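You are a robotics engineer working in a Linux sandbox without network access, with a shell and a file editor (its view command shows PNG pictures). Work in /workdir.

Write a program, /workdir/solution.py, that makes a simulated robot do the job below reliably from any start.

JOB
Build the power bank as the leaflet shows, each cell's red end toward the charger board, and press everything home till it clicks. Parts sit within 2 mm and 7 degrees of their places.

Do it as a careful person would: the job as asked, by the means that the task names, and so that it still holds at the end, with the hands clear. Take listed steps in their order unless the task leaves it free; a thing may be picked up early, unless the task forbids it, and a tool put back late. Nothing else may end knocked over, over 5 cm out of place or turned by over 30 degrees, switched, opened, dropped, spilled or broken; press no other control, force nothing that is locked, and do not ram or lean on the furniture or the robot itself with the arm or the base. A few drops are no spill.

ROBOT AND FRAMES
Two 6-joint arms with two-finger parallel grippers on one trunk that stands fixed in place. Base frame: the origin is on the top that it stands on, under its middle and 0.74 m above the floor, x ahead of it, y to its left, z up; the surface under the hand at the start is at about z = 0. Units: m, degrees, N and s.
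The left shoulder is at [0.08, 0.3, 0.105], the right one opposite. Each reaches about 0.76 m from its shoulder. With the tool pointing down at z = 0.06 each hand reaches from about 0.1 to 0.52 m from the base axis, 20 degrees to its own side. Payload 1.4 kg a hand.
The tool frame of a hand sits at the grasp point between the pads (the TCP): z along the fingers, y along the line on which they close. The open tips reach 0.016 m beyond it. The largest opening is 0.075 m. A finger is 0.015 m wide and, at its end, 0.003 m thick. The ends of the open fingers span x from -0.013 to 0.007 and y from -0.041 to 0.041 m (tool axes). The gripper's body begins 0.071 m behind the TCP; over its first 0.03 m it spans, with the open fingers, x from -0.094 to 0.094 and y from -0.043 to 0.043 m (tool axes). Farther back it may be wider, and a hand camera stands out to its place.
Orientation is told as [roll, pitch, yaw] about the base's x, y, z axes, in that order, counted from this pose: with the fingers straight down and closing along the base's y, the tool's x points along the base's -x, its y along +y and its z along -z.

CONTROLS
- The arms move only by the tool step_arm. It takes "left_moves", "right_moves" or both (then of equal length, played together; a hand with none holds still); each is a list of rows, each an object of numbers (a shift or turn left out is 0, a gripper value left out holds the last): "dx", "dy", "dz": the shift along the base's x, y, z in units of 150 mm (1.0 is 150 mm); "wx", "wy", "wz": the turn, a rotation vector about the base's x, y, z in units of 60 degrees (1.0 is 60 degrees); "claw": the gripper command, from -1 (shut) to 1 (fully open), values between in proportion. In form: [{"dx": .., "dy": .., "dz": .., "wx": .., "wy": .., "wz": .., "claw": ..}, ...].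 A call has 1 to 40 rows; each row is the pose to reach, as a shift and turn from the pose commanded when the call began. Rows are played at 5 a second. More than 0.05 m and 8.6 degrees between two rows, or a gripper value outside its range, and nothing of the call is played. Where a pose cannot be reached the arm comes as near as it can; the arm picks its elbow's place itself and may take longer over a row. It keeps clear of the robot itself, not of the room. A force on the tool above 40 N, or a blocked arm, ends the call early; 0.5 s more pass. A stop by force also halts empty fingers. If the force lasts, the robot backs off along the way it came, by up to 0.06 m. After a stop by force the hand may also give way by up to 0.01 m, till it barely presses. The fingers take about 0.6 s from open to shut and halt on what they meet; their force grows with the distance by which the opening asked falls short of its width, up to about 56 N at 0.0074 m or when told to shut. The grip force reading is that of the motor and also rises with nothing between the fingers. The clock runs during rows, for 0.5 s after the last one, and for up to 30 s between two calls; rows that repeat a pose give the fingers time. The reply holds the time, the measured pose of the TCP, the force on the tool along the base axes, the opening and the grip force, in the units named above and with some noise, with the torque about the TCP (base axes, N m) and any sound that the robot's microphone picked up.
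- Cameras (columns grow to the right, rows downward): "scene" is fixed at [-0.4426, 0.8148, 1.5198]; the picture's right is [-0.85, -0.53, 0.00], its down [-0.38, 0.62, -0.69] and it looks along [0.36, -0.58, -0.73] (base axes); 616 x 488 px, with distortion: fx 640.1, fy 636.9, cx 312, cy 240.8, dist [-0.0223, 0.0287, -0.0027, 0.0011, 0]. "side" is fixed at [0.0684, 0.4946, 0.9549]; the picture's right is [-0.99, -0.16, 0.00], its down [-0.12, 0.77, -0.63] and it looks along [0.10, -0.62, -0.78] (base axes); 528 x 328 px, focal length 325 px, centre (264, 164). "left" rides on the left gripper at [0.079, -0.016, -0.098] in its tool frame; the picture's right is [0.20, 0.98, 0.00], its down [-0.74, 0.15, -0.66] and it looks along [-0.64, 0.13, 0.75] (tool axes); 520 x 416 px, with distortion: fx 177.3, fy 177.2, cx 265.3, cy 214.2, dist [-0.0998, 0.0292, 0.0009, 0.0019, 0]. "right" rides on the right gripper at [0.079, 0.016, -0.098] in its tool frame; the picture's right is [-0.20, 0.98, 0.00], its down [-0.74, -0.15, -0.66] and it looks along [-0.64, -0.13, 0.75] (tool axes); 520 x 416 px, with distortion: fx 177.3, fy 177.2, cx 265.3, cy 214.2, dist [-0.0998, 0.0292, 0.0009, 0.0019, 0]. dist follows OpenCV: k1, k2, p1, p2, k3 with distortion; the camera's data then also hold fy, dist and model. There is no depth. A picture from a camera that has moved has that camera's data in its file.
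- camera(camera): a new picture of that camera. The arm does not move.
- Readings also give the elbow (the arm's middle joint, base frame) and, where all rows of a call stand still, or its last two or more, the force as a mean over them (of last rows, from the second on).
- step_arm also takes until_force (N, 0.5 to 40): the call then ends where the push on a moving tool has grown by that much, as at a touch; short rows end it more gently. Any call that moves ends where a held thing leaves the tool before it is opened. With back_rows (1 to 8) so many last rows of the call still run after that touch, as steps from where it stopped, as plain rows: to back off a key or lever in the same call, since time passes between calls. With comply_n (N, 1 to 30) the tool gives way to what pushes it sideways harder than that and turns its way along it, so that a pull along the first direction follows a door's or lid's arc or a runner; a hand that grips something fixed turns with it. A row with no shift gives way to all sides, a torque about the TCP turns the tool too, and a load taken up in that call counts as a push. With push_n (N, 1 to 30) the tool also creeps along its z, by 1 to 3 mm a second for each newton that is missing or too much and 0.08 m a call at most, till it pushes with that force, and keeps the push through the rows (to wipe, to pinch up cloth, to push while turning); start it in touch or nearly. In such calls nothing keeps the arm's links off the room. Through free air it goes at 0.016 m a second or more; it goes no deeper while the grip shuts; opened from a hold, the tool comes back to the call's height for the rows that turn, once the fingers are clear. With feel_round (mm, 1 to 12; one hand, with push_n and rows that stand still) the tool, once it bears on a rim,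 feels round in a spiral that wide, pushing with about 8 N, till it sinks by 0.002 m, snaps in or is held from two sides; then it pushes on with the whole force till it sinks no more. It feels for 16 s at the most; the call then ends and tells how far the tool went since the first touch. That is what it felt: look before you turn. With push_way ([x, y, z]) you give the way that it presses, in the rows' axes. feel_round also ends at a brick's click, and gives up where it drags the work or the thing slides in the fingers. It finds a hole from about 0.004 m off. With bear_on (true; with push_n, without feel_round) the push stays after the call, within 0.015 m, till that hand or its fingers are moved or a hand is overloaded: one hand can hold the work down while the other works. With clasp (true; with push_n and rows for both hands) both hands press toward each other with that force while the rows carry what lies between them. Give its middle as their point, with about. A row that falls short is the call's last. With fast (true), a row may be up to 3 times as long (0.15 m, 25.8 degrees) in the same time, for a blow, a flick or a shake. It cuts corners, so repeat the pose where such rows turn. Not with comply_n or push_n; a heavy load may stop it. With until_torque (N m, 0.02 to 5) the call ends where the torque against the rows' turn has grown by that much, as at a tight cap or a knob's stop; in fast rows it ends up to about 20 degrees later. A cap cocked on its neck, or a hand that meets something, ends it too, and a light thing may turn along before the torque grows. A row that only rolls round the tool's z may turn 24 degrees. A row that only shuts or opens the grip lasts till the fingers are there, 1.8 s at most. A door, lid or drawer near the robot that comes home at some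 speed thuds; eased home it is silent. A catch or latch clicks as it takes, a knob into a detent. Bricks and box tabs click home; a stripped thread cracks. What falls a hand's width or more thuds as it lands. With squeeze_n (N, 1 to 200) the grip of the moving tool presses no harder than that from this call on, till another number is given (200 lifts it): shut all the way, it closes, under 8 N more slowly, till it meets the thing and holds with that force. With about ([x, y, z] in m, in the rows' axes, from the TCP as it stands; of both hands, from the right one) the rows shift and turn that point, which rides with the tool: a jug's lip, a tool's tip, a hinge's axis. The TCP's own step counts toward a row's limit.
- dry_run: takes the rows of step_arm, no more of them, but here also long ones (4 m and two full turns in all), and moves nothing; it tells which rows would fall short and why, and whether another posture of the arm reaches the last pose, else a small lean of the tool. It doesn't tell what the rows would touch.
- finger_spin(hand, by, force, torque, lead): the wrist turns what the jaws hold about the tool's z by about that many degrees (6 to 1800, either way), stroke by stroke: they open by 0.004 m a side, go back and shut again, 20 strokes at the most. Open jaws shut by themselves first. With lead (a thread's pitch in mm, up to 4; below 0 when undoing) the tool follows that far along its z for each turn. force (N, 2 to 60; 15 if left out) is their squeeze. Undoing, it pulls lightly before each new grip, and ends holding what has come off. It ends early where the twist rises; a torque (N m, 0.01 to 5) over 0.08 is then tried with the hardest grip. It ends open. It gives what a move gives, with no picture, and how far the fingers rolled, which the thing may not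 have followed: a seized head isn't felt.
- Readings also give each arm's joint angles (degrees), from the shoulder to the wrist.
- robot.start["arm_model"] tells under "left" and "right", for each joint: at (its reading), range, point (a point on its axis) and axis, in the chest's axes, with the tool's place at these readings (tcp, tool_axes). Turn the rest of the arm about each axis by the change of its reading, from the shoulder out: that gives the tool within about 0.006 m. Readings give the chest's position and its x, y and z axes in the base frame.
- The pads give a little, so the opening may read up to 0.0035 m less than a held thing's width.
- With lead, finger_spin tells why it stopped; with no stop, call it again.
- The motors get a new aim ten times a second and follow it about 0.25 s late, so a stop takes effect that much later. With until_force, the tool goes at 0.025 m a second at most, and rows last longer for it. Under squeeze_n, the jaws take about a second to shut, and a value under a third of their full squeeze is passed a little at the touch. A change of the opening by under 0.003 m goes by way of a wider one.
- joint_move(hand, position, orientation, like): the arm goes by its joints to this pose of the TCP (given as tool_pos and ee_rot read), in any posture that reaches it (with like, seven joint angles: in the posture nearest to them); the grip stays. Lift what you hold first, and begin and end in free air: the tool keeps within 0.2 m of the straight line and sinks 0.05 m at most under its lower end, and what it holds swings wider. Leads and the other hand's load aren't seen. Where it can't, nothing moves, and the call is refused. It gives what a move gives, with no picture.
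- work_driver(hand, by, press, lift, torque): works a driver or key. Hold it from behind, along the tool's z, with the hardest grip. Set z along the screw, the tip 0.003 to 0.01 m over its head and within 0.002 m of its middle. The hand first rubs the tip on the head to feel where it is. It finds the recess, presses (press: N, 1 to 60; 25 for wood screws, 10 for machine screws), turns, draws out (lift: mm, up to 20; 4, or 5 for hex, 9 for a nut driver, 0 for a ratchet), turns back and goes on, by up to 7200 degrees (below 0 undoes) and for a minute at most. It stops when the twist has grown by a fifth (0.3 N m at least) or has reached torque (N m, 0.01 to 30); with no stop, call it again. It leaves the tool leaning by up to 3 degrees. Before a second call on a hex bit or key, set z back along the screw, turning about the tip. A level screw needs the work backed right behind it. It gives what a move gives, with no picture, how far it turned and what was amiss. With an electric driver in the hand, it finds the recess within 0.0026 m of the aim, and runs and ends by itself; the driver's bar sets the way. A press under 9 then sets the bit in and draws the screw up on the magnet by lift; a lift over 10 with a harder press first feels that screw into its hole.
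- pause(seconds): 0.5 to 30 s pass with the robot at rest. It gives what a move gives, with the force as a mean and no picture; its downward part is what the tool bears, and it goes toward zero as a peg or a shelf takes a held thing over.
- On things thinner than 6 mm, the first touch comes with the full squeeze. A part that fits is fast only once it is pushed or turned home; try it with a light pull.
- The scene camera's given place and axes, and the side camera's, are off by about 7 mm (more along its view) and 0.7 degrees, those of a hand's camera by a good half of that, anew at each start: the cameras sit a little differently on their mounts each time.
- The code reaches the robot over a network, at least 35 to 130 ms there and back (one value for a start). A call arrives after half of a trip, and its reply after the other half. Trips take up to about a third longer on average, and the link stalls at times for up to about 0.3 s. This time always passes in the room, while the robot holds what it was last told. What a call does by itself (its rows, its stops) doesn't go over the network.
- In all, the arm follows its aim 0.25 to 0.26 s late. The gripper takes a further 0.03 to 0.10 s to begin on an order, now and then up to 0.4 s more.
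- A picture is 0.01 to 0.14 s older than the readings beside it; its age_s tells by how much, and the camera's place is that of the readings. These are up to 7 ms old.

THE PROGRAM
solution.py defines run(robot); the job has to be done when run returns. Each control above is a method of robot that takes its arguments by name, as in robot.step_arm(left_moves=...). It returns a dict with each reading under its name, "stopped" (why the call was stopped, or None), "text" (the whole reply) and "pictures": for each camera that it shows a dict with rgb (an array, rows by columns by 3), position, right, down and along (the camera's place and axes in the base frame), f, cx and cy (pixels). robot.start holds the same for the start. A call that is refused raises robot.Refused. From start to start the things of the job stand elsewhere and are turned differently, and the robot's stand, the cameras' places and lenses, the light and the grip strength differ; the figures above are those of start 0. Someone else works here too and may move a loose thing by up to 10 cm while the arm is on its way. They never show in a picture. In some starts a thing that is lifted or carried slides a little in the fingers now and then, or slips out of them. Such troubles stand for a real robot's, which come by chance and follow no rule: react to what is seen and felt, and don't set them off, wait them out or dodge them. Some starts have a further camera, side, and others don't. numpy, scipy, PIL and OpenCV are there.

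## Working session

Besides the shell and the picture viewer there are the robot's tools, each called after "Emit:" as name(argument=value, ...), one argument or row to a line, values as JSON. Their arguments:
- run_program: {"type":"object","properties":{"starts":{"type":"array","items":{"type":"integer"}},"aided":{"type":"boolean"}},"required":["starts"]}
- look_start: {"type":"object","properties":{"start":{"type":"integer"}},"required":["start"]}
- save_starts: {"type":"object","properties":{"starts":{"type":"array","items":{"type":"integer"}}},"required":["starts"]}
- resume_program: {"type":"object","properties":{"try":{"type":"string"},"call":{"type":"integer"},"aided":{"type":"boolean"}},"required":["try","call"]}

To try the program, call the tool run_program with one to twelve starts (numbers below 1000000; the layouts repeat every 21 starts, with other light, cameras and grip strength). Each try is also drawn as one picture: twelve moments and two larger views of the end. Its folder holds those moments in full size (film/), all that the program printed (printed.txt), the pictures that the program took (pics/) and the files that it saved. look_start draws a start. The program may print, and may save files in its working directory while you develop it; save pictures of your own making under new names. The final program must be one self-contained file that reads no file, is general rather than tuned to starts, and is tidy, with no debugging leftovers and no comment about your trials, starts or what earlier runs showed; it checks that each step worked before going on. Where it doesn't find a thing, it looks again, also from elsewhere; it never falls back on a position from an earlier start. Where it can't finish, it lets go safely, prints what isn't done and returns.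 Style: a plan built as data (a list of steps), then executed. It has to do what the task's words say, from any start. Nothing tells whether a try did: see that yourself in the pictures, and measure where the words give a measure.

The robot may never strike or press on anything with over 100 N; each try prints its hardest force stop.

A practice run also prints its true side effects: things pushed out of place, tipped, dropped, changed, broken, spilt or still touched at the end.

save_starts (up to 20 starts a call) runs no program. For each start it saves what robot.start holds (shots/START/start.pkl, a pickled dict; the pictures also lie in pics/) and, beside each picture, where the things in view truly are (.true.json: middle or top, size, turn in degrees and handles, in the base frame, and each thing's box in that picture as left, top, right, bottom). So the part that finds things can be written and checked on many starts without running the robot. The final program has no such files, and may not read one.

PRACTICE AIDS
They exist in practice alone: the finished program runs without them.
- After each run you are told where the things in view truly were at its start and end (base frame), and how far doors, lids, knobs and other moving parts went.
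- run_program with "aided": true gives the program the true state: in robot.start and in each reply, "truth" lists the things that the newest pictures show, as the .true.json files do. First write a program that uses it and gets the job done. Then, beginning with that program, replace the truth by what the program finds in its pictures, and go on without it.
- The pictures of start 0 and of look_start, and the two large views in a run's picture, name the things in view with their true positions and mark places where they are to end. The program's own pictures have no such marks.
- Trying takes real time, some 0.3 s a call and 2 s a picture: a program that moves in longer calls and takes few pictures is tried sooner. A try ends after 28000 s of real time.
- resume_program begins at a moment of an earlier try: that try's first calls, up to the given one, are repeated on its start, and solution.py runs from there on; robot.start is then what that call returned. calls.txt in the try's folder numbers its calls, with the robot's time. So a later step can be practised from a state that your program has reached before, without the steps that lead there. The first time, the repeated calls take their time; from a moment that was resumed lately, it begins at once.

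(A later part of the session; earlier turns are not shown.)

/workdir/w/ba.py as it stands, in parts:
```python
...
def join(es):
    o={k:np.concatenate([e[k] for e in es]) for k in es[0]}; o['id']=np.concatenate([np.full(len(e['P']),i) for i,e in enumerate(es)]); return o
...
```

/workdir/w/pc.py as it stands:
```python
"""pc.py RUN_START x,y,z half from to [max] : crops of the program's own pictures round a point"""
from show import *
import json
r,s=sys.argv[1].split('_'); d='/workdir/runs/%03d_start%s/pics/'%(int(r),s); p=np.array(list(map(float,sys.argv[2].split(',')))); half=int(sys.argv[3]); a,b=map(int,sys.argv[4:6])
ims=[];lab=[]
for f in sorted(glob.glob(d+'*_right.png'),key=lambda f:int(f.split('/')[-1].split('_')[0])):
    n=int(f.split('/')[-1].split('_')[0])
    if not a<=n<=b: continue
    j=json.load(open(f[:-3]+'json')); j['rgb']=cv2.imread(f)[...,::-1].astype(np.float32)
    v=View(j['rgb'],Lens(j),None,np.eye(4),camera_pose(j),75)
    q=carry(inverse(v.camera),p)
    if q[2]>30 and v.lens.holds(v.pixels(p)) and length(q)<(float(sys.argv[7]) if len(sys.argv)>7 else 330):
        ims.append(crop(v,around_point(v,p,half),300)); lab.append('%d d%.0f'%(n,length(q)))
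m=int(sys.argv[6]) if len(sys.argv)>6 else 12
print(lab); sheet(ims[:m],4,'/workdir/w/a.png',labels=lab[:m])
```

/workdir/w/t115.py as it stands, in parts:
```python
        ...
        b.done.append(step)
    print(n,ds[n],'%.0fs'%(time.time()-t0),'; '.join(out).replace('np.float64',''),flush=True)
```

Emit:
run_program(
  starts=[313,314,315,316,317,318,319,320,321,322,323,324],
)

```text
start 313: the program ran to its end; ended at 1151 s after 754 calls; force stops 0; side effects: none; picture: runs/057_start313/film.png
truly, at the start (base frame, m): white bank shell middle [0.222, -0.244, 0.012], turned -88.0 degrees; red contact strip middle [0.293, -0.054, 0.014], turned -6.0 degrees; yellow contact strip middle [0.339, -0.058, 0.014], turned -6.0 degrees; black contact strip middle [0.384, -0.063, 0.014], turned -6.0 degrees; charger board middle [0.21, -0.02, 0.018], turned -96.0 degrees; level display middle [0.165, -0.368, 0.008], turned -84.0 degrees; blue button cap middle [0.126, -0.204, 0.008], turned 29.0 degrees; round green cell middle [0.059, -0.506, 0.009], turned -58.0 degrees; round green cell middle [0.283, -0.629, 0.009], turned -140.0 degrees; round green cell middle [0.386, -0.43, 0.016], turned 44.0 degrees; round green cell middle [0.422, -0.619, 0.009], turned 147.0 degrees; round green cell middle [0.125, -0.627, 0.009], turned -32.0 degrees; round green cell middle [0.427, -0.183, 0.009], turned -102.0 degrees; orange cell strap middle [0.215, -0.566, 0.013], turned -90.0 degrees; orange cell strap middle [0.315, -0.566, 0.013], turned -90.0 degrees; blue bank lid middle [0.345, -0.267, 0.019], turned -96.0 degrees
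truly, at the end (base frame, m): white bank shell middle [0.22, -0.242, 0.012], turned -87.0 degrees; red contact strip middle [0.217, -0.186, 0.012], turned -87.0 degrees; yellow contact strip middle [0.221, -0.256, 0.012], turned -87.0 degrees; black contact strip middle [0.225, -0.326, 0.012], turned -87.0 degrees; charger board middle [0.216, -0.169, 0.013], turned -87.0 degrees; level display middle [0.219, -0.168, 0.017], turned -88.0 degrees; round green cell middle [0.223, -0.291, 0.013], turned -87.0 degrees; round green cell middle [0.201, -0.292, 0.013], turned -87.0 degrees; round green cell middle [0.197, -0.222, 0.013], turned -87.0 degrees; round green cell middle [0.241, -0.22, 0.013], turned -87.0 degrees; round green cell middle [0.219, -0.221, 0.013], turned -87.0 degrees; orange cell strap middle [0.219, -0.221, 0.021], turned -88.0 degrees; orange cell strap middle [0.223, -0.291, 0.021], turned -87.0 degrees; blue bank lid middle [0.22, -0.242, 0.024], turned -87.0 degrees; teal back cover middle [0.37, 0.29, 0.018], turned -90.0 degrees; blue parts rest middle [0.37, 0.29, 0.01], turned -90.0 degrees
charger board: in place
button cap: in place
display: in place
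red strip: in place
yellow strip: in place
black strip: in place
middle cell of the first row: in place
right cell of the first row: in place
left cell of the first row: in place
middle cell of the second row: in place
right cell of the second row: in place
left cell of the second row: in place
first strap: in place
second strap: in place
lid: in place

start 314: the program ran to its end; ended at 1466 s after 959 calls; force stops 0; side effects: none; picture: runs/057_start314/film.png
truly, at the start (base frame, m): white bank shell middle [0.211, -0.249, 0.012], turned 106.0 degrees; red contact strip middle [0.293, -0.031, 0.014], turned 1.0 degrees; yellow contact strip middle [0.339, -0.03, 0.014], turned 1.0 degrees; black contact strip middle [0.385, -0.029, 0.014], turned 1.0 degrees; charger board middle [0.207, -0.007, 0.018], turned -89.0 degrees; level display middle [0.472, -0.052, 0.008], turned 118.0 degrees; blue button cap middle [0.366, -0.342, 0.008], turned 69.0 degrees; round green cell middle [0.502, -0.497, 0.009], turned 105.0 degrees; round green cell middle [0.232, -0.431, 0.014], turned 178.0 degrees; round green cell middle [0.11, -0.501, 0.009], turned 83.0 degrees; round green cell middle [0.336, -0.593, 0.009], turned 132.0 degrees; round green cell middle [0.309, -0.306, 0.009], turned -66.0 degrees; round green cell middle [0.478, -0.302, 0.009], turned 107.0 degrees; orange cell strap middle [0.237, -0.519, 0.013], turned -92.0 degrees; orange cell strap middle [0.337, -0.522, 0.013], turned -92.0 degrees; blue bank lid middle [0.4, -0.226, 0.019], turned -92.0 degrees
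truly, at the end (base frame, m): white bank shell middle [0.223, -0.218, 0.012], turned 90.0 degrees; red contact strip middle [0.224, -0.274, 0.012], turned -90.0 degrees; yellow contact strip middle [0.223, -0.205, 0.012], turned -89.0 degrees; black contact strip middle [0.223, -0.135, 0.012], turned -90.0 degrees; charger board middle [0.223, -0.292, 0.013], turned 90.0 degrees; level display middle [0.22, -0.292, 0.017], turned 90.0 degrees; blue button cap middle [0.235, -0.286, 0.02], turned 106.0 degrees; round green cell middle [0.245, -0.169, 0.013], turned 90.0 degrees; round green cell middle [0.201, -0.239, 0.013], turned 90.0 degrees; round green cell middle [0.223, -0.239, 0.013], turned 90.0 degrees; round green cell middle [0.245, -0.239, 0.013], turned 91.0 degrees; blue bank lid middle [0.223, -0.218, 0.024], turned 90.0 degrees; teal back cover middle [0.42, 0.34, 0.018], turned -90.0 degrees; blue parts rest middle [0.42, 0.34, 0.01], turned -90.0 degrees; coin motor middle [0.42, 0.185, 0.015], turned -90.0 degrees; open handset middle [0.29, 0.34, 0.014], turned -90.0 degrees
charger board: a pose is out of reach
charger board: a pose is out of reach
charger board: in place
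button cap: in place
display: the grip on the display failed
display: in place
red strip: in place
yellow strip: in place
black strip: in place
middle cell of the first row: in place
right cell of the first row: in place
left cell of the first row: in place
middle cell of the second row: in place
right cell of the second row: in place
left cell of the second row: in place
first strap: in place
second strap: in place
lid: in place

start 315: the program ran to its end; ended at 1418 s after 877 calls; force stops 0; side effects: none; picture: runs/057_start315/film.png
truly, at the start (base frame, m): white bank shell middle [0.074, -0.51, 0.012], turned -72.0 degrees; red contact strip middle [0.348, -0.13, 0.014], turned 0.0 degrees; yellow contact strip middle [0.394, -0.13, 0.014], turned 0.0 degrees; black contact strip middle [0.44, -0.13, 0.014], turned 0.0 degrees; charger board middle [0.262, -0.105, 0.018], turned -90.0 degrees; level display middle [0.151, -0.166, 0.008], turned -163.0 degrees; blue button cap middle [0.545, -0.113, 0.008], turned -172.0 degrees; round green cell middle [0.27, -0.403, 0.009], turned 147.0 degrees; round green cell middle [0.206, -0.309, 0.009], turned 144.0 degrees; round green cell middle [0.383, -0.472, 0.014], turned 108.0 degrees; round green cell middle [0.276, -0.266, 0.009], turned -79.0 degrees; round green cell middle [0.189, -0.379, 0.009], turned 141.0 degrees; round green cell middle [0.504, -0.622, 0.009], turned 11.0 degrees; orange cell strap middle [0.2, -0.623, 0.013], turned -89.0 degrees; orange cell strap middle [0.3, -0.621, 0.013], turned -89.0 degrees; blue bank lid middle [0.394, -0.313, 0.019], turned -89.0 degrees
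truly, at the end (base frame, m): white bank shell middle [0.074, -0.529, 0.012], turned -30.0 degrees; red contact strip middle [0.025, -0.502, 0.012], turned 150.0 degrees; yellow contact strip middle [0.086, -0.536, 0.012], turned 150.0 degrees; black contact strip middle [0.147, -0.571, 0.012], turned 150.0 degrees; charger board middle [0.01, -0.492, 0.013], turned -30.0 degrees; level display middle [0.012, -0.49, 0.017], turned -30.0 degrees; blue button cap middle [0.009, -0.505, 0.02], turned 9.0 degrees; round green cell middle [0.116, -0.554, 0.013], turned -30.0 degrees; round green cell middle [0.045, -0.538, 0.013], turned -30.0 degrees; round green cell middle [0.056, -0.519, 0.013], turned -30.0 degrees; round green cell middle [0.105, -0.573, 0.013], turned -30.0 degrees; round green cell middle [0.067, -0.5, 0.013], turned -30.0 degrees; orange cell strap middle [0.056, -0.519, 0.021], turned 149.0 degrees; blue bank lid middle [0.074, -0.529, 0.024], turned -30.0 degrees; teal back cover middle [0.42, 0.24, 0.018], turned -90.0 degrees; blue parts rest middle [0.42, 0.24, 0.01], turned -90.0 degrees
charger board: in place
button cap: in place
display: in place
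red strip: in place
yellow strip: in place
black strip: in place
middle cell of the first row: in place
right cell of the first row: in place
left cell of the first row: in place
middle cell of the second row: in place
right cell of the second row: in place
left cell of the second row: in place
first strap: in place
second strap: in place
lid: in place

start 316: the program ran to its end; ended at 1336 s after 882 calls; force stops 0; side effects: none; picture: runs/057_start316/film.png
truly, at the start (base frame, m): white bank shell middle [0.216, -0.326, 0.012], turned -2.0 degrees; red contact strip middle [0.348, -0.13, 0.014], turned 0.0 degrees; yellow contact strip middle [0.394, -0.13, 0.014], turned 0.0 degrees; black contact strip middle [0.44, -0.13, 0.014], turned 0.0 degrees; charger board middle [0.262, -0.105, 0.018], turned -90.0 degrees; level display middle [0.323, -0.06, 0.008], turned -97.0 degrees; blue button cap middle [0.125, -0.176, 0.008], turned 156.0 degrees; round green cell middle [0.093, -0.445, 0.009], turned 35.0 degrees; round green cell middle [0.334, -0.675, 0.009], turned 170.0 degrees; round green cell middle [0.19, -0.415, 0.009], turned -48.0 degrees; round green cell middle [0.396, -0.519, 0.014], turned 27.0 degrees; round green cell middle [0.459, -0.478, 0.014], turned 165.0 degrees; round green cell middle [0.493, -0.558, 0.009], turned -94.0 degrees; orange cell strap middle [0.313, -0.614, 0.013], turned -92.0 degrees; orange cell strap middle [0.413, -0.618, 0.013], turned -92.0 degrees; blue bank lid middle [0.405, -0.315, 0.019], turned -98.0 degrees
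truly, at the end (base frame, m): white bank shell middle [0.235, -0.301, 0.012], turned -75.0 degrees; charger board middle [0.216, -0.23, 0.013], turned -75.0 degrees; level display middle [0.218, -0.229, 0.017], turned -75.0 degrees; blue button cap middle [0.206, -0.238, 0.02], turned 121.0 degrees; round green cell middle [0.25, -0.275, 0.013], turned -75.0 degrees; round green cell middle [0.208, -0.286, 0.013], turned -75.0 degrees; round green cell middle [0.268, -0.342, 0.013], turned -75.0 degrees; round green cell middle [0.226, -0.354, 0.013], turned -75.0 degrees; round green cell middle [0.247, -0.348, 0.013], turned -75.0 degrees; orange cell strap middle [0.229, -0.28, 0.021], turned -75.0 degrees; blue bank lid middle [0.235, -0.301, 0.024], turned -75.0 degrees; teal back cover middle [0.42, 0.24, 0.018], turned -90.0 degrees; blue parts rest middle [0.42, 0.24, 0.01], turned -90.0 degrees; open handset middle [0.29, 0.24, 0.014], turned -90.0 degrees; blue parts rest middle [0.34, 0.425, 0.007], turned -90.0 degrees; black parts rest middle [0.339, -0.13, 0.007], turned -90.0 degrees
charger board: in place
button cap: in place
display: in place
red strip: in place
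yellow strip: in place
black strip: in place
middle cell of the first row: in place
right cell of the first row: in place
left cell of the first row: in place
middle cell of the second row: in place
right cell of the second row: in place
left cell of the second row: in place
first strap: in place
second strap: in place
lid: in place

start 317: the program ran to its end; ended at 1102 s after 762 calls; force stops 0; side effects: none; picture: runs/057_start317/film.png
truly, at the start (base frame, m): white bank shell middle [0.247, -0.271, 0.012], turned -89.0 degrees; red contact strip middle [0.253, -0.044, 0.014], turned 1.0 degrees; yellow contact strip middle [0.299, -0.043, 0.014], turned 1.0 degrees; black contact strip middle [0.345, -0.043, 0.014], turned 1.0 degrees; charger board middle [0.166, -0.021, 0.018], turned -89.0 degrees; level display middle [0.415, -0.142, 0.008], turned 178.0 degrees; round green cell middle [0.118, -0.192, 0.009], turned -61.0 degrees; round green cell middle [0.214, -0.45, 0.015], turned -151.0 degrees; round green cell middle [0.496, -0.564, 0.009], turned -113.0 degrees; round green cell middle [0.28, -0.455, 0.014], turned -91.0 degrees; round green cell middle [0.215, -0.631, 0.009], turned -155.0 degrees; round green cell middle [0.076, -0.574, 0.009], turned -35.0 degrees; orange cell strap middle [0.186, -0.57, 0.013], turned -87.0 degrees; orange cell strap middle [0.286, -0.564, 0.013], turned -87.0 degrees; blue bank lid middle [0.361, -0.284, 0.019], turned -91.0 degrees; teal back cover middle [0.37, 0.29, 0.018], turned -90.0 degrees
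truly, at the end (base frame, m): white bank shell middle [0.243, -0.269, 0.012], turned -89.0 degrees; red contact strip middle [0.242, -0.213, 0.012], turned -89.0 degrees; yellow contact strip middle [0.243, -0.283, 0.012], turned -89.0 degrees; black contact strip middle [0.245, -0.353, 0.012], turned -89.0 degrees; charger board middle [0.242, -0.196, 0.013], turned -89.0 degrees; level display middle [0.245, -0.196, 0.017], turned 91.0 degrees; blue button cap middle [0.231, -0.202, 0.02], turned 175.0 degrees; round green cell middle [0.243, -0.248, 0.013], turned -89.0 degrees; round green cell middle [0.222, -0.319, 0.013], turned -90.0 degrees; round green cell middle [0.244, -0.318, 0.013], turned -89.0 degrees; round green cell middle [0.266, -0.318, 0.013], turned -89.0 degrees; round green cell middle [0.221, -0.249, 0.013], turned -89.0 degrees; orange cell strap middle [0.243, -0.248, 0.021], turned -89.0 degrees; blue bank lid middle [0.243, -0.27, 0.025], turned -89.0 degrees; teal back cover middle [0.37, 0.29, 0.018], turned -90.0 degrees; blue parts rest middle [0.37, 0.29, 0.01], turned -90.0 degrees
charger board: in place
button cap: in place
display: in place
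red strip: in place
yellow strip: in place
black strip: in place
middle cell of the first row: in place
right cell of the first row: in place
left cell of the first row: in place
middle cell of the second row: in place
right cell of the second row: in place
left cell of the second row: in place
first strap: in place
second strap: in place
lid: in place

start 318: the program ran to its end; ended at 1190 s after 781 calls; force stops 0; side effects: none; picture: runs/057_start318/film.png
truly, at the start (base frame, m): white bank shell middle [0.277, -0.269, 0.012], turned -93.0 degrees; red contact strip middle [0.372, -0.088, 0.014], turned -3.0 degrees; yellow contact strip middle [0.418, -0.09, 0.014], turned -3.0 degrees; black contact strip middle [0.464, -0.092, 0.014], turned -3.0 degrees; charger board middle [0.287, -0.058, 0.018], turned -93.0 degrees; level display middle [0.171, -0.196, 0.008], turned -69.0 degrees; blue button cap middle [0.487, -0.37, 0.008], turned -4.0 degrees; round green cell middle [0.094, -0.557, 0.009], turned 144.0 degrees; round green cell middle [0.13, -0.381, 0.009], turned 90.0 degrees; round green cell middle [0.353, -0.549, 0.014], turned -155.0 degrees; round green cell middle [0.416, -0.503, 0.014], turned -7.0 degrees; round green cell middle [0.188, -0.672, 0.009], turned 12.0 degrees; round green cell middle [0.435, -0.622, 0.009], turned 137.0 degrees; orange cell strap middle [0.257, -0.611, 0.013], turned -93.0 degrees; orange cell strap middle [0.357, -0.616, 0.013], turned -93.0 degrees; blue bank lid middle [0.413, -0.32, 0.019], turned -83.0 degrees
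truly, at the end (base frame, m): white bank shell middle [0.275, -0.265, 0.012], turned -92.0 degrees; red contact strip middle [0.277, -0.209, 0.012], turned -92.0 degrees; yellow contact strip middle [0.274, -0.279, 0.012], turned -92.0 degrees; black contact strip middle [0.271, -0.349, 0.012], turned -92.0 degrees; charger board middle [0.278, -0.192, 0.013], turned -92.0 degrees; level display middle [0.281, -0.192, 0.017], turned -92.0 degrees; blue button cap middle [0.266, -0.197, 0.02], turned 55.0 degrees; round green cell middle [0.251, -0.313, 0.013], turned -92.0 degrees; round green cell middle [0.276, -0.244, 0.013], turned -92.0 degrees; round green cell middle [0.254, -0.243, 0.013], turned -92.0 degrees; round green cell middle [0.295, -0.315, 0.013], turned -92.0 degrees; round green cell middle [0.273, -0.314, 0.013], turned -93.0 degrees; orange cell strap middle [0.276, -0.244, 0.021], turned -93.0 degrees; blue bank lid middle [0.275, -0.265, 0.024], turned -92.0 degrees; teal back cover middle [0.42, 0.24, 0.018], turned -90.0 degrees; blue parts rest middle [0.42, 0.24, 0.01], turned -90.0 degrees
charger board: in place
button cap: in place
display: in place
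red strip: in place
yellow strip: in place
black strip: in place
middle cell of the first row: in place
right cell of the first row: in place
left cell of the first row: in place
middle cell of the second row: in place
right cell of the second row: in place
left cell of the second row: in place
first strap: in place
second strap: in place
lid: in place

start 319: the program ran to its end; ended at 1300 s after 864 calls; force stops 0; side effects: none; picture: runs/057_start319/film.png
truly, at the start (base frame, m): white bank shell middle [0.28, -0.32, 0.012], turned -90.0 degrees; red contact strip middle [0.32, -0.115, 0.014], turned -3.0 degrees; yellow contact strip middle [0.366, -0.117, 0.014], turned -3.0 degrees; black contact strip middle [0.412, -0.12, 0.014], turned -3.0 degrees; charger board middle [0.236, -0.086, 0.018], turned -93.0 degrees; level display middle [0.145, -0.237, 0.008], turned -154.0 degrees; round green cell middle [0.346, -0.541, 0.014], turned -59.0 degrees; round green cell middle [0.15, -0.597, 0.009], turned -33.0 degrees; round green cell middle [0.139, -0.423, 0.009], turned -158.0 degrees; round green cell middle [0.142, -0.504, 0.009], turned -101.0 degrees; round green cell middle [0.456, -0.628, 0.009], turned 88.0 degrees; round green cell middle [0.426, -0.537, 0.014], turned 130.0 degrees; orange cell strap middle [0.271, -0.62, 0.013], turned -93.0 degrees; orange cell strap middle [0.371, -0.626, 0.013], turned -93.0 degrees; blue bank lid middle [0.373, -0.343, 0.019], turned -91.0 degrees; teal back cover middle [0.42, 0.24, 0.018], turned -90.0 degrees
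truly, at the end (base frame, m): white bank shell middle [0.278, -0.312, 0.012], turned -89.0 degrees; red contact strip middle [0.277, -0.256, 0.012], turned -89.0 degrees; yellow contact strip middle [0.278, -0.326, 0.012], turned -89.0 degrees; black contact strip middle [0.279, -0.396, 0.012], turned -89.0 degrees; charger board middle [0.277, -0.239, 0.013], turned -89.0 degrees; level display middle [0.28, -0.239, 0.017], turned 91.0 degrees; blue button cap middle [0.266, -0.244, 0.02], turned -21.0 degrees; round green cell middle [0.256, -0.292, 0.013], turned -89.0 degrees; round green cell middle [0.301, -0.361, 0.013], turned -89.0 degrees; round green cell middle [0.257, -0.362, 0.013], turned -89.0 degrees; blue bank lid middle [0.278, -0.312, 0.024], turned -89.0 degrees; teal back cover middle [0.42, 0.24, 0.018], turned -90.0 degrees; blue parts rest middle [0.42, 0.24, 0.01], turned -90.0 degrees; open handset middle [0.29, 0.24, 0.014], turned -90.0 degrees; blue parts rest middle [0.34, 0.425, 0.007], turned -90.0 degrees; black parts rest middle [0.312, -0.115, 0.007], turned -93.0 degrees
charger board: in place
button cap: in place
display: in place
red strip: in place
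yellow strip: in place
black strip: in place
middle cell of the first row: in place
right cell of the first row: in place
left cell of the first row: in place
middle cell of the second row: in place
right cell of the second row: in place
left cell of the second row: in place
first strap: in place
second strap: in place
lid: in place

start 320: the program ran to its end; ended at 1211 s after 822 calls; force stops 0; side effects: none; picture: runs/057_start320/film.png
truly, at the start (base frame, m): white bank shell middle [0.293, -0.294, 0.012], turned -91.0 degrees; red contact strip middle [0.385, -0.104, 0.014], turned 11.0 degrees; yellow contact strip middle [0.43, -0.095, 0.014], turned 11.0 degrees; black contact strip middle [0.475, -0.086, 0.014], turned 11.0 degrees; charger board middle [0.296, -0.096, 0.018], turned -79.0 degrees; level display middle [0.138, -0.313, 0.008], turned -127.0 degrees; blue button cap middle [0.483, -0.305, 0.008], turned 37.0 degrees; round green cell middle [0.192, -0.414, 0.009], turned 164.0 degrees; round green cell middle [0.383, -0.485, 0.014], turned -81.0 degrees; round green cell middle [0.095, -0.458, 0.009], turned 130.0 degrees; round green cell middle [0.179, -0.251, 0.009], turned -123.0 degrees; round green cell middle [0.27, -0.7, 0.009], turned -165.0 degrees; round green cell middle [0.479, -0.605, 0.009], turned 91.0 degrees; orange cell strap middle [0.17, -0.617, 0.013], turned -101.0 degrees; orange cell strap middle [0.268, -0.635, 0.013], turned -101.0 degrees; blue bank lid middle [0.407, -0.325, 0.019], turned -98.0 degrees
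truly, at the end (base frame, m): white bank shell middle [0.29, -0.293, 0.012], turned -89.0 degrees; red contact strip middle [0.289, -0.237, 0.012], turned -89.0 degrees; yellow contact strip middle [0.291, -0.306, 0.012], turned -88.0 degrees; black contact strip middle [0.292, -0.377, 0.012], turned -89.0 degrees; charger board middle [0.289, -0.219, 0.013], turned -89.0 degrees; level display middle [0.292, -0.219, 0.017], turned -89.0 degrees; blue button cap middle [0.277, -0.225, 0.02], turned 53.0 degrees; round green cell middle [0.291, -0.342, 0.013], turned -89.0 degrees; round green cell middle [0.268, -0.272, 0.013], turned -89.0 degrees; round green cell middle [0.312, -0.271, 0.013], turned -89.0 degrees; round green cell middle [0.29, -0.272, 0.013], turned -89.0 degrees; round green cell middle [0.313, -0.341, 0.013], turned -88.0 degrees; orange cell strap middle [0.291, -0.342, 0.021], turned -89.0 degrees; blue bank lid middle [0.29, -0.293, 0.024], turned -89.0 degrees; teal back cover middle [0.42, 0.24, 0.018], turned -90.0 degrees; blue parts rest middle [0.42, 0.24, 0.01], turned -90.0 degrees
charger board: in place
button cap: in place
display: in place
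red strip: in place
yellow strip: in place
black strip: in place
middle cell of the first row: in place
right cell of the first row: in place
left cell of the first row: in place
middle cell of the second row: in place
right cell of the second row: in place
left cell of the second row: in place
first strap: in place
second strap: in place
lid: in place

start 321: the program ran to its end; ended at 1349 s after 892 calls; force stops 0; side effects: none; picture: runs/057_start321/film.png
truly, at the start (base frame, m): white bank shell middle [0.241, -0.18, 0.012], turned -157.0 degrees; red contact strip middle [0.348, -0.03, 0.014], turned 0.0 degrees; yellow contact strip middle [0.394, -0.03, 0.014], turned 0.0 degrees; black contact strip middle [0.44, -0.03, 0.014], turned 0.0 degrees; charger board middle [0.262, -0.005, 0.018], turned -90.0 degrees; level display middle [0.185, -0.275, 0.008], turned -110.0 degrees; blue button cap middle [0.168, 0.02, 0.008], turned -20.0 degrees; round green cell middle [0.23, -0.316, 0.009], turned 7.0 degrees; round green cell middle [0.265, -0.276, 0.009], turned -175.0 degrees; round green cell middle [0.378, -0.584, 0.009], turned 136.0 degrees; round green cell middle [0.287, -0.411, 0.016], turned -73.0 degrees; round green cell middle [0.4, -0.41, 0.014], turned 90.0 degrees; round green cell middle [0.5, -0.466, 0.009], turned 52.0 degrees; orange cell strap middle [0.182, -0.525, 0.013], turned -99.0 degrees; orange cell strap middle [0.281, -0.54, 0.013], turned -99.0 degrees; blue bank lid middle [0.405, -0.207, 0.019], turned -92.0 degrees
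truly, at the end (base frame, m): white bank shell middle [0.207, -0.146, 0.012], turned 151.0 degrees; yellow contact strip middle [0.194, -0.14, 0.012], turned -29.0 degrees; black contact strip middle [0.133, -0.105, 0.012], turned -29.0 degrees; charger board middle [0.271, -0.182, 0.013], turned 151.0 degrees; level display middle [0.269, -0.185, 0.017], turned -29.0 degrees; round green cell middle [0.225, -0.156, 0.013], turned 150.0 degrees; round green cell middle [0.236, -0.137, 0.013], turned 151.0 degrees; round green cell middle [0.175, -0.103, 0.013], turned 151.0 degrees; round green cell middle [0.153, -0.141, 0.013], turned 151.0 degrees; round green cell middle [0.214, -0.175, 0.013], turned 151.0 degrees; orange cell strap middle [0.225, -0.156, 0.021], turned -29.0 degrees; orange cell strap middle [0.164, -0.122, 0.021], turned -29.0 degrees; blue bank lid middle [0.207, -0.146, 0.024], turned 151.0 degrees; teal back cover middle [0.42, 0.34, 0.018], turned -90.0 degrees; blue parts rest middle [0.42, 0.34, 0.01], turned -90.0 degrees; coin motor middle [0.42, 0.185, 0.015], turned -90.0 degrees
charger board: in place
button cap: the cap has moved
button cap: in place
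display: in place
red strip: in place
yellow strip: in place
black strip: in place
middle cell of the first row: in place
right cell of the first row: in place
left cell of the first row: in place
middle cell of the second row: in place
right cell of the second row: in place
left cell of the second row: in place
first strap: in place
second strap: in place
lid: in place

start 322: the program ran to its end; ended at 1465 s after 948 calls; force stops 0; side effects: none; picture: runs/057_start322/film.png
truly, at the start (base frame, m): white bank shell middle [0.248, -0.208, 0.012], turned 88.0 degrees; red contact strip middle [0.385, -0.02, 0.014], turned 8.0 degrees; yellow contact strip middle [0.43, -0.013, 0.014], turned 8.0 degrees; black contact strip middle [0.476, -0.007, 0.014], turned 8.0 degrees; charger board middle [0.296, -0.007, 0.018], turned -82.0 degrees; level display middle [0.087, -0.16, 0.008], turned -175.0 degrees; blue button cap middle [0.417, -0.348, 0.004], turned -4.0 degrees; round green cell middle [0.133, -0.229, 0.009], turned 94.0 degrees; round green cell middle [0.151, -0.39, 0.009], turned -132.0 degrees; round green cell middle [0.133, -0.478, 0.009], turned -15.0 degrees; round green cell middle [0.274, -0.323, 0.009], turned -38.0 degrees; round green cell middle [0.497, -0.189, 0.009], turned 91.0 degrees; round green cell middle [0.505, -0.422, 0.009], turned 122.0 degrees; orange cell strap middle [0.313, -0.562, 0.013], turned -81.0 degrees; orange cell strap middle [0.412, -0.547, 0.013], turned -81.0 degrees; blue bank lid middle [0.397, -0.222, 0.019], turned -91.0 degrees
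truly, at the end (base frame, m): white bank shell middle [0.243, -0.204, 0.012], turned 88.0 degrees; red contact strip middle [0.241, -0.26, 0.012], turned -92.0 degrees; yellow contact strip middle [0.243, -0.19, 0.012], turned -92.0 degrees; black contact strip middle [0.246, -0.12, 0.012], turned -92.0 degrees; charger board middle [0.24, -0.277, 0.013], turned 88.0 degrees; level display middle [0.237, -0.277, 0.017], turned 87.0 degrees; blue button cap middle [0.252, -0.272, 0.02], turned 173.0 degrees; round green cell middle [0.264, -0.226, 0.013], turned 88.0 degrees; round green cell middle [0.266, -0.156, 0.013], turned 88.0 degrees; round green cell middle [0.244, -0.155, 0.013], turned 88.0 degrees; round green cell middle [0.242, -0.225, 0.013], turned 88.0 degrees; round green cell middle [0.222, -0.154, 0.013], turned 88.0 degrees; blue bank lid middle [0.243, -0.204, 0.024], turned 88.0 degrees; teal back cover middle [0.42, 0.34, 0.018], turned -90.0 degrees; blue parts rest middle [0.42, 0.34, 0.01], turned -90.0 degrees; coin motor middle [0.42, 0.185, 0.015], turned -90.0 degrees
charger board: in place
button cap: in place
display: in place
red strip: in place
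yellow strip: in place
black strip: in place
middle cell of the first row: in place
right cell of the first row: in place
left cell of the first row: in place
middle cell of the second row: in place
right cell of the second row: in place
left cell of the second row: in place
first strap: in place
second strap: in place
lid: in place

start 323: the program ran to its end; ended at 2462 s after 1670 calls; force stops 0; side effects: none; picture: runs/057_start323/film.png
truly, at the start (base frame, m): white bank shell middle [0.212, -0.358, 0.012], turned -9.0 degrees; red contact strip middle [0.296, -0.083, 0.014], turned -2.0 degrees; yellow contact strip middle [0.342, -0.085, 0.014], turned -2.0 degrees; black contact strip middle [0.387, -0.087, 0.014], turned -2.0 degrees; charger board middle [0.211, -0.054, 0.018], turned -92.0 degrees; level display middle [0.217, -0.216, 0.008], turned -99.0 degrees; blue button cap middle [0.34, -0.271, 0.008], turned 68.0 degrees; round green cell middle [0.276, -0.537, 0.014], turned -51.0 degrees; round green cell middle [0.489, -0.462, 0.009], turned -91.0 degrees; round green cell middle [0.307, -0.454, 0.014], turned 83.0 degrees; round green cell middle [0.362, -0.496, 0.014], turned -92.0 degrees; round green cell middle [0.508, -0.546, 0.009], turned 106.0 degrees; orange cell strap middle [0.216, -0.626, 0.013], turned -102.0 degrees; orange cell strap middle [0.313, -0.647, 0.013], turned -102.0 degrees; blue bank lid middle [0.43, -0.316, 0.019], turned -90.0 degrees; teal back cover middle [0.42, 0.24, 0.018], turned -90.0 degrees
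truly, at the end (base frame, m): white bank shell middle [0.27, -0.256, 0.012], turned 59.0 degrees; charger board middle [0.232, -0.319, 0.013], turned 59.0 degrees; level display middle [0.229, -0.318, 0.017], turned -120.0 degrees; blue button cap middle [0.245, -0.32, 0.02], turned 101.0 degrees; round green cell middle [0.278, -0.285, 0.013], turned 59.0 degrees; round green cell middle [0.259, -0.274, 0.013], turned 59.0 degrees; blue bank lid middle [0.269, -0.256, 0.026], turned 59.0 degrees; teal back cover middle [0.42, 0.24, 0.018], turned -90.0 degrees; blue parts rest middle [0.42, 0.24, 0.01], turned -90.0 degrees; open handset middle [0.29, 0.24, 0.014], turned -90.0 degrees; black parts rest middle [0.287, -0.083, 0.007], turned -92.0 degrees; blue parts rest middle [0.34, 0.425, 0.007], turned -90.0 degrees; phone leaflet middle [0.619, 0.24, 0.133], turned -90.0 degrees; coin motor middle [0.42, 0.085, 0.015], turned -90.0 degrees; black loudspeaker middle [0.338, 0.085, 0.013], turned -90.0 degrees; orange-tipped battery middle [0.255, 0.055, 0.016], turned 90.0 degrees
charger board: stopped in row 14 (right hand): the held thing left the tool; the commanded pose is now the measured one
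charger board: in place
button cap: in place
display: in place
red strip: in place
yellow strip: stopped in row 13 (right hand): the held thing left the tool; the commanded pose is now the measured one
yellow strip: in place
black strip: in place
middle cell of the first row: in place
right cell of the first row: in place
left cell of the first row: in place
middle cell of the second row: in place
right cell of the second row: in place
left cell of the second row: in place
first strap: in place
second strap: in place
Stopped: the lid could not be put in. Not done: lid.

start 324: the program ran to its end; ended at 1470 s after 913 calls; force stops 0; side effects: none; picture: runs/057_start324/film.png
truly, at the start (base frame, m): white bank shell middle [0.242, -0.303, 0.012], turned -4.0 degrees; red contact strip middle [0.348, -0.13, 0.014], turned 0.0 degrees; yellow contact strip middle [0.394, -0.13, 0.014], turned 0.0 degrees; black contact strip middle [0.44, -0.13, 0.014], turned 0.0 degrees; charger board middle [0.262, -0.105, 0.018], turned -90.0 degrees; blue button cap middle [0.35, -0.056, 0.008], turned 86.0 degrees; round green cell middle [0.412, -0.689, 0.009], turned -64.0 degrees; round green cell middle [0.248, -0.232, 0.009], turned -12.0 degrees; round green cell middle [0.117, -0.453, 0.009], turned 20.0 degrees; round green cell middle [0.272, -0.385, 0.009], turned 23.0 degrees; round green cell middle [0.241, -0.418, 0.009], turned -158.0 degrees; round green cell middle [0.322, -0.692, 0.009], turned -158.0 degrees; orange cell strap middle [0.309, -0.612, 0.013], turned -87.0 degrees; orange cell strap middle [0.408, -0.606, 0.013], turned -87.0 degrees; blue bank lid middle [0.413, -0.348, 0.019], turned -89.0 degrees; teal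 back cover middle [0.42, 0.24, 0.018], turned -90.0 degrees
truly, at the end (base frame, m): white bank shell middle [0.102, -0.544, 0.012], turned 1.0 degrees; charger board middle [0.028, -0.545, 0.013], turned 0.0 degrees; round green cell middle [0.151, -0.522, 0.013], turned 1.0 degrees; round green cell middle [0.081, -0.545, 0.013], turned 0.0 degrees; round green cell middle [0.081, -0.523, 0.013], turned 1.0 degrees; round green cell middle [0.081, -0.567, 0.013], turned 1.0 degrees; round green cell middle [0.151, -0.544, 0.013], turned 0.0 degrees; round green cell middle [0.151, -0.566, 0.013], turned 0.0 degrees; orange cell strap middle [0.081, -0.545, 0.021], turned -179.0 degrees; orange cell strap middle [0.151, -0.544, 0.021], turned -179.0 degrees; blue bank lid middle [0.102, -0.544, 0.024], turned 0.0 degrees; teal back cover middle [0.42, 0.24, 0.018], turned -90.0 degrees; blue parts rest middle [0.42, 0.24, 0.01], turned -90.0 degrees; open handset middle [0.29, 0.24, 0.014], turned -90.0 degrees; blue parts rest middle [0.34, 0.425, 0.007], turned -90.0 degrees; black parts rest middle [0.339, -0.13, 0.007], turned -90.0 degrees
charger board: stopped in row 8 (right hand): the held thing left the tool; the commanded pose is now the measured one
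charger board: the board has fallen onto a seat
charger board: in place
button cap: in place
display: in place
red strip: in place
yellow strip: in place
black strip: in place
middle cell of the first row: in place
right cell of the first row: in place
left cell of the first row: in place
middle cell of the second row: in place
right cell of the second row: in place
left cell of the second row: in place
first strap: in place
second strap: in place
lid: in place
```

```bash
cd /workdir/w
cat > m57.py <<'E'
import numpy as np
# shell x,y,yaw ; parts kind x y z yaw  (true end places as reported)
T={313:((220,-242,-87),"r 217 -186 12 -87;y 221 -256 12 -87;k 225 -326 12 -87;b 216 -169 13 -87;d 219 -168 17 -88;c 223 -291 13 -87;c 201 -292 13 -87;c 197 -222 13 -87;c 241 -220 13 -87;c 219 -221 13 -87;s 219 -221 21 -88;s 223 -291 21 -87;l 220 -242 24 -87"),
314:((223,-218,90),"r 224 -274 12 -90;y 223 -205 12 -89;k 223 -135 12 -90;b 223 -292 13 90;d 220 -292 17 90;p 235 -286 20 0;c 245 -169 13 90;c 201 -239 13 90;c 223 -239 13 90;c 245 -239 13 91;l 223 -218 24 90"),
315:((74,-529,-30),"r 25 -502 12 150;y 86 -536 12 150;k 147 -571 12 150;b 10 -492 13 -30;d 12 -490 17 -30;p 9 -505 20 0;c 116 -554 13 -30;c 45 -538 13 -30;c 56 -519 13 -30;c 105 -573 13 -30;c 67 -500 13 -30;s 56 -519 21 149;l 74 -529 24 -30"),
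316:((235,-301,-75),"b 216 -230 13 -75;d 218 -229 17 -75;p 206 -238 20 0;c 250 -275 13 -75;c 208 -286 13 -75;c 268 -342 13 -75;c 226 -354 13 -75;c 247 -348 13 -75;s 229 -280 21 -75;l 235 -301 24 -75"),
317:((243,-269,-89),"r 242 -213 12 -89;y 243 -283 12 -89;k 245 -353 12 -89;b 242 -196 13 -89;d 245 -196 17 91;p 231 -202 20 0;c 243 -248 13 -89;c 222 -319 13 -90;c 244 -318 13 -89;c 266 -318 13 -89;c 221 -249 13 -89;s 243 -248 21 -89;l 243 -270 25 -89"),
318:((275,-265,-92),"r 277 -209 12 -92;y 274 -279 12 -92;k 271 -349 12 -92;b 278 -192 13 -92;d 281 -192 17 -92;p 266 -197 20 0;c 251 -313 13 -92;c 276 -244 13 -92;c 254 -243 13 -92;c 295 -315 13 -92;c 273 -314 13 -93;s 276 -244 21 -93;l 275 -265 24 -92"),
319:((278,-312,-89),"r 277 -256 12 -89;y 278 -326 12 -89;k 279 -396 12 -89;b 277 -239 13 -89;d 280 -239 17 91;p 266 -244 20 0;c 256 -292 13 -89;c 301 -361 13 -89;c 257 -362 13 -89;l 278 -312 24 -89"),
320:((290,-293,-89),"r 289 -237 12 -89;y 291 -306 12 -88;k 292 -377 12 -89;b 289 -219 13 -89;d 292 -219 17 -89;p 277 -225 20 0;c 291 -342 13 -89;c 268 -272 13 -89;c 312 -271 13 -89;c 290 -272 13 -89;c 313 -341 13 -88;s 291 -342 21 -89;l 290 -293 24 -89"),
321:((207,-146,151),"y 194 -140 12 -29;k 133 -105 12 -29;b 271 -182 13 151;d 269 -185 17 -29;c 225 -156 13 150;c 236 -137 13 151;c 175 -103 13 151;c 153 -141 13 151;c 214 -175 13 151;s 225 -156 21 -29;s 164 -122 21 -29;l 207 -146 24 151"),
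322:((243,-204,88),"r 241 -260 12 -92;y 243 -190 12 -92;k 246 -120 12 -92;b 240 -277 13 88;d 237 -277 17 87;p 252 -272 20 0;c 264 -226 13 88;c 266 -156 13 88;c 244 -155 13 88;c 242 -225 13 88;c 222 -154 13 88;l 243 -204 24 88"),
323:((270,-256,59),"b 232 -319 13 59;d 229 -318 17 -120;p 245 -320 20 0;c 278 -285 13 59;c 259 -274 13 59;l 269 -256 26 59"),
324:((102,-544,1),"b 28 -545 13 0;c 151 -522 13 1;c 81 -545 13 0;c 81 -523 13 1;c 81 -567 13 1;c 151 -544 13 0;c 151 -566 13 0;s 81 -545 21 -179;s 151 -544 21 -179;l 102 -544 24 0")}
S={'r':[(-56,0,12.4)],'y':[(14,0,12.4)],'k':[(84,0,12.4)],'b':[(-73.7,0,13)],'d':[(-73.6,3,17.2)],'p':[(-68.3,-11.3,20.2)],'c':[(x,y,12.9) for x in (-21,49) for y in (0,22,-22)],'s':[(-21,0,20.7),(49,0,20.7)],'l':[(0,0,24.3)]}
for n,((x,y,a),s) in T.items():
    c,sn=np.cos(np.radians(a)),np.sin(np.radians(a)); D=[];A=[]
    for p in s.split(';'):
        k,*v=p.split(); X,Y,Z,W=map(float,v); q=np.array([c*(X-x)+sn*(Y-y),-sn*(X-x)+c*(Y-y),Z])
        D.append((round(min(np.linalg.norm(q-t) for t in S[k]),1),k)); m=360 if k in 'bcl' else 180
        if k!='p': A.append(abs((W-a+m/2)%m-m/2))
    print(n,len(D),'of 15 listed; worst',max(D),'mm',max(A),'deg')
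E
python m57.py | sed 's/np.float64//'
python - <<'E'
last=0;out=[]
for l in open('/workdir/runs/057_start323/calls.txt'):
    p=l.split()
    if len(p)<4: continue
    t=float(p[1])
    if 930<=int(p[0])<=1260: out.append('D' if p[3]=='dry_run' else ('| C%s'%(p[0]) if p[3]=='camera' else '%.1f'%(t-last)))
    last=t
print(' '.join(out))
E
ls ../runs/057_start323/pics | grep png | cut -d_ -f1 | sort -n | awk '$1>980 && $1<1380' | tr '\n' ' '; ls ../runs/057_start323/film
```

```text
313 13 of 15 listed; worst ((0.7), 'k') mm 1.0 deg
314 11 of 15 listed; worst ((1.1), 'y') mm 1.0 deg
315 13 of 15 listed; worst ((1.2), 'r') mm 1.0 deg
316 10 of 15 listed; worst ((1.1), 'c') mm 0.0 deg
317 13 of 15 listed; worst ((1.2), 'p') mm 1.0 deg
318 13 of 15 listed; worst ((1.1), 'k') mm 1.0 deg
319 10 of 15 listed; worst ((0.7), 'd') mm 0.0 deg
320 13 of 15 listed; worst ((1.3), 'y') mm 1.0 deg
321 12 of 15 listed; worst ((1.2), 'y') mm 1.0 deg
322 12 of 15 listed; worst ((0.8), 'c') mm 1.0 deg
323 6 of 15 listed; worst ((2.0), 'l') mm 1.0 deg
324 10 of 15 listed; worst ((0.9), 's') mm 1.0 deg
| C930 3.0 | C932 3.0 3.0 | C935 3.0 | C937 2.4 | C939 1.6 1.7 | C942 4.5 2.0 1.1 1.2 1.1 1.2 1.2 1.1 0.8 1.5 | C953 4.1 2.0 1.1 1.2 1.1 1.2 1.1 1.2 0.8 1.5 | C964 4.4 2.0 1.2 1.1 1.2 1.1 1.2 1.2 0.7 1.6 D 4.0 | C977 D 2.1 | C980 D 2.1 | C983 D 1.7 | C986 D 1.6 | C989 D 1.6 | C992 D 2.5 | C995 D 2.0 | C998 D D D D 2.4 3.3 | C1005 1.7 1.8 1.8 D D D 1.9 | C1013 D 2.1 | C1016 4.4 3.0 | C1019 3.0 3.0 | C1022 2.4 1.6 1.5 | C1026 1.6 1.5 | C1029 4.5 1.9 1.2 1.1 1.2 1.2 1.1 1.2 0.7 1.6 | C1040 4.1 3.0 2.0 1.1 1.2 1.1 1.2 1.2 1.1 0.8 1.5 | C1052 4.5 3.0 1.9 1.2 1.1 1.2 1.2 1.1 1.2 0.7 1.6 D 3.9 | C1066 D 2.0 | C1069 D 1.9 | C1072 D 1.8 | C1075 | C1076 4.9 2.9 2.0 1.2 1.1 1.2 1.1 1.2 1.2 0.7 1.6 | C1088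 4.1 3.0 1.9 1.2 1.1 1.2 1.2 1.1 1.2 0.7 1.6 | C1100 4.5 2.9 2.0 1.2 1.1 1.2 1.1 1.2 1.2 0.7 1.6 D 1.8 | C1114 D 1.6 | C1117 D 2.6 | C1120 D 3.0 | C1123 | C1124 5.7 2.9 2.0 1.1 1.2 1.2 1.1 1.2 1.1 0.8 1.5 | C1136 4.1 2.0 1.1 1.2 1.2 1.1 1.2 1.1 0.8 1.6 | C1147 4.5 1.9 1.2 1.2 1.1 1.2 1.1 1.2 0.8 1.5 D 1.7 | C1160 D 1.5 | C1163 D 2.8 | C1166 D 2.9 | C1169 D 2.1 | C1172 D 1.5 | C1175 D 2.6 | C1178 D 3.0 | C1181 D D D D 4.8 3.4 | C1188 1.8 1.9 1.8 D D D 1.9 | C1196 D 2.1 | C1199 4.2 3.0 | C1202 3.0 3.0 | C1205 2.4 2.3 1.6 | C1209 1.5 1.6 | C1212 4.7 2.0 1.2 1.1 1.2 1.2 1.1 1.2 0.7 1.6 | C1223 4.1 3.0 1.9 1.2 1.2 1.1 1.2 1.1 1.2 0.7 1.6 | C1235 4.5 2.0 1.2 1.1 1.2 1.1 1.2 1.2 0.8 1.6 D 3.9 | C1248 D 2.0 | C1251 D 1.9 | C1254 D 1.8 | C1257 | C1258 4.9 2.0
985 988 991 993 996 998 1000 1003 1014 1026 1039 1042 1045 1048 1051 1054 1057 1060 1067 1075 1078 1082 1085 1089 1092 1103 1115 1129 1132 1136 1139 1140 1152 1164 1178 1181 1184 1187 1188 1201 1212 1225 1228 1231 1234 1237 1240 1243 1246 1254 1262 1265 1268 1271 1275 1278 1289 1301 1315 1318 1321 1324 1325 1336 1348 1362 1365 1368 1371 1372 00_0s.png
01_50s.png
02_142s.png
03_225s.png
04_353s.png
05_545s.png
06_838s.png
07_1036s.png
08_1277s.png
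09_1573s.png
10_2149s.png
11_2462s.png
```

View /workdir/runs/057_start323/film.png

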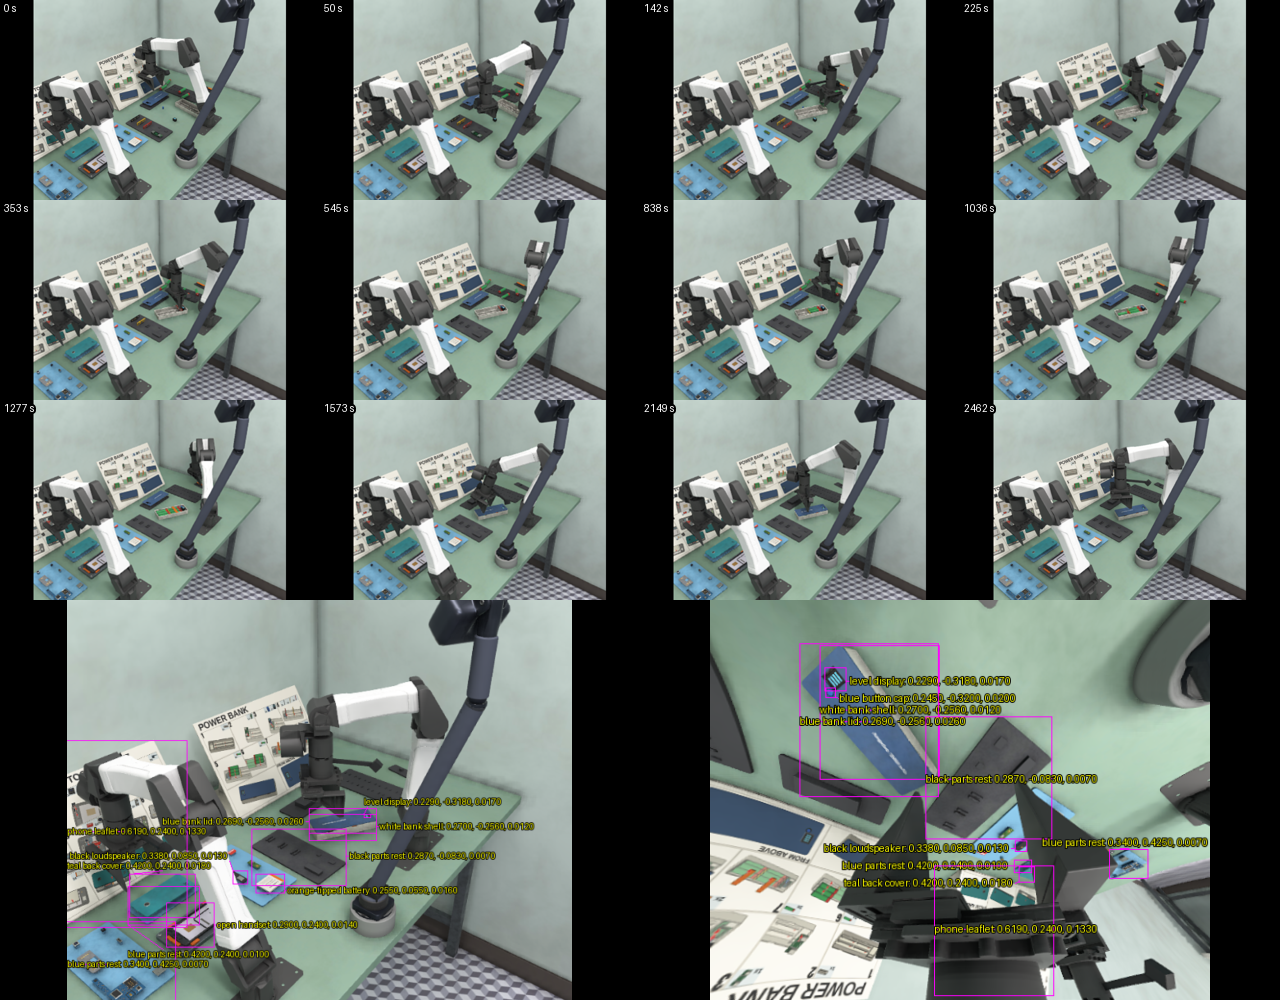

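```bash
cd /workdir/w; python pc.py 57_323 270,-256,20 110 880 1140 20 230
```

```text
['883 d161', '887 d151', '889 d151', '892 d151', '895 d152', '898 d151', '902 d146', '905 d157', '936 d175', '939 d167', '942 d164', '945 d173', '954 d161', '974 d213', '985 d165', '988 d160', '991 d148', '993 d149', '996 d148', '998 d149', '1000 d143', '1003 d150', '1014 d131', '1026 d143', '1039 d148', '1042 d175', '1045 d172', '1048 d199', '1051 d149', '1054 d196', '1057 d175', '1060 d172', '1067 d152', '1075 d167', '1078 d160', '1082 d150', '1085 d150', '1089 d144', '1092 d151', '1103 d131', '1115 d139', '1129 d149', '1132 d175', '1136 d172', '1139 d200', '1140 d200']
```

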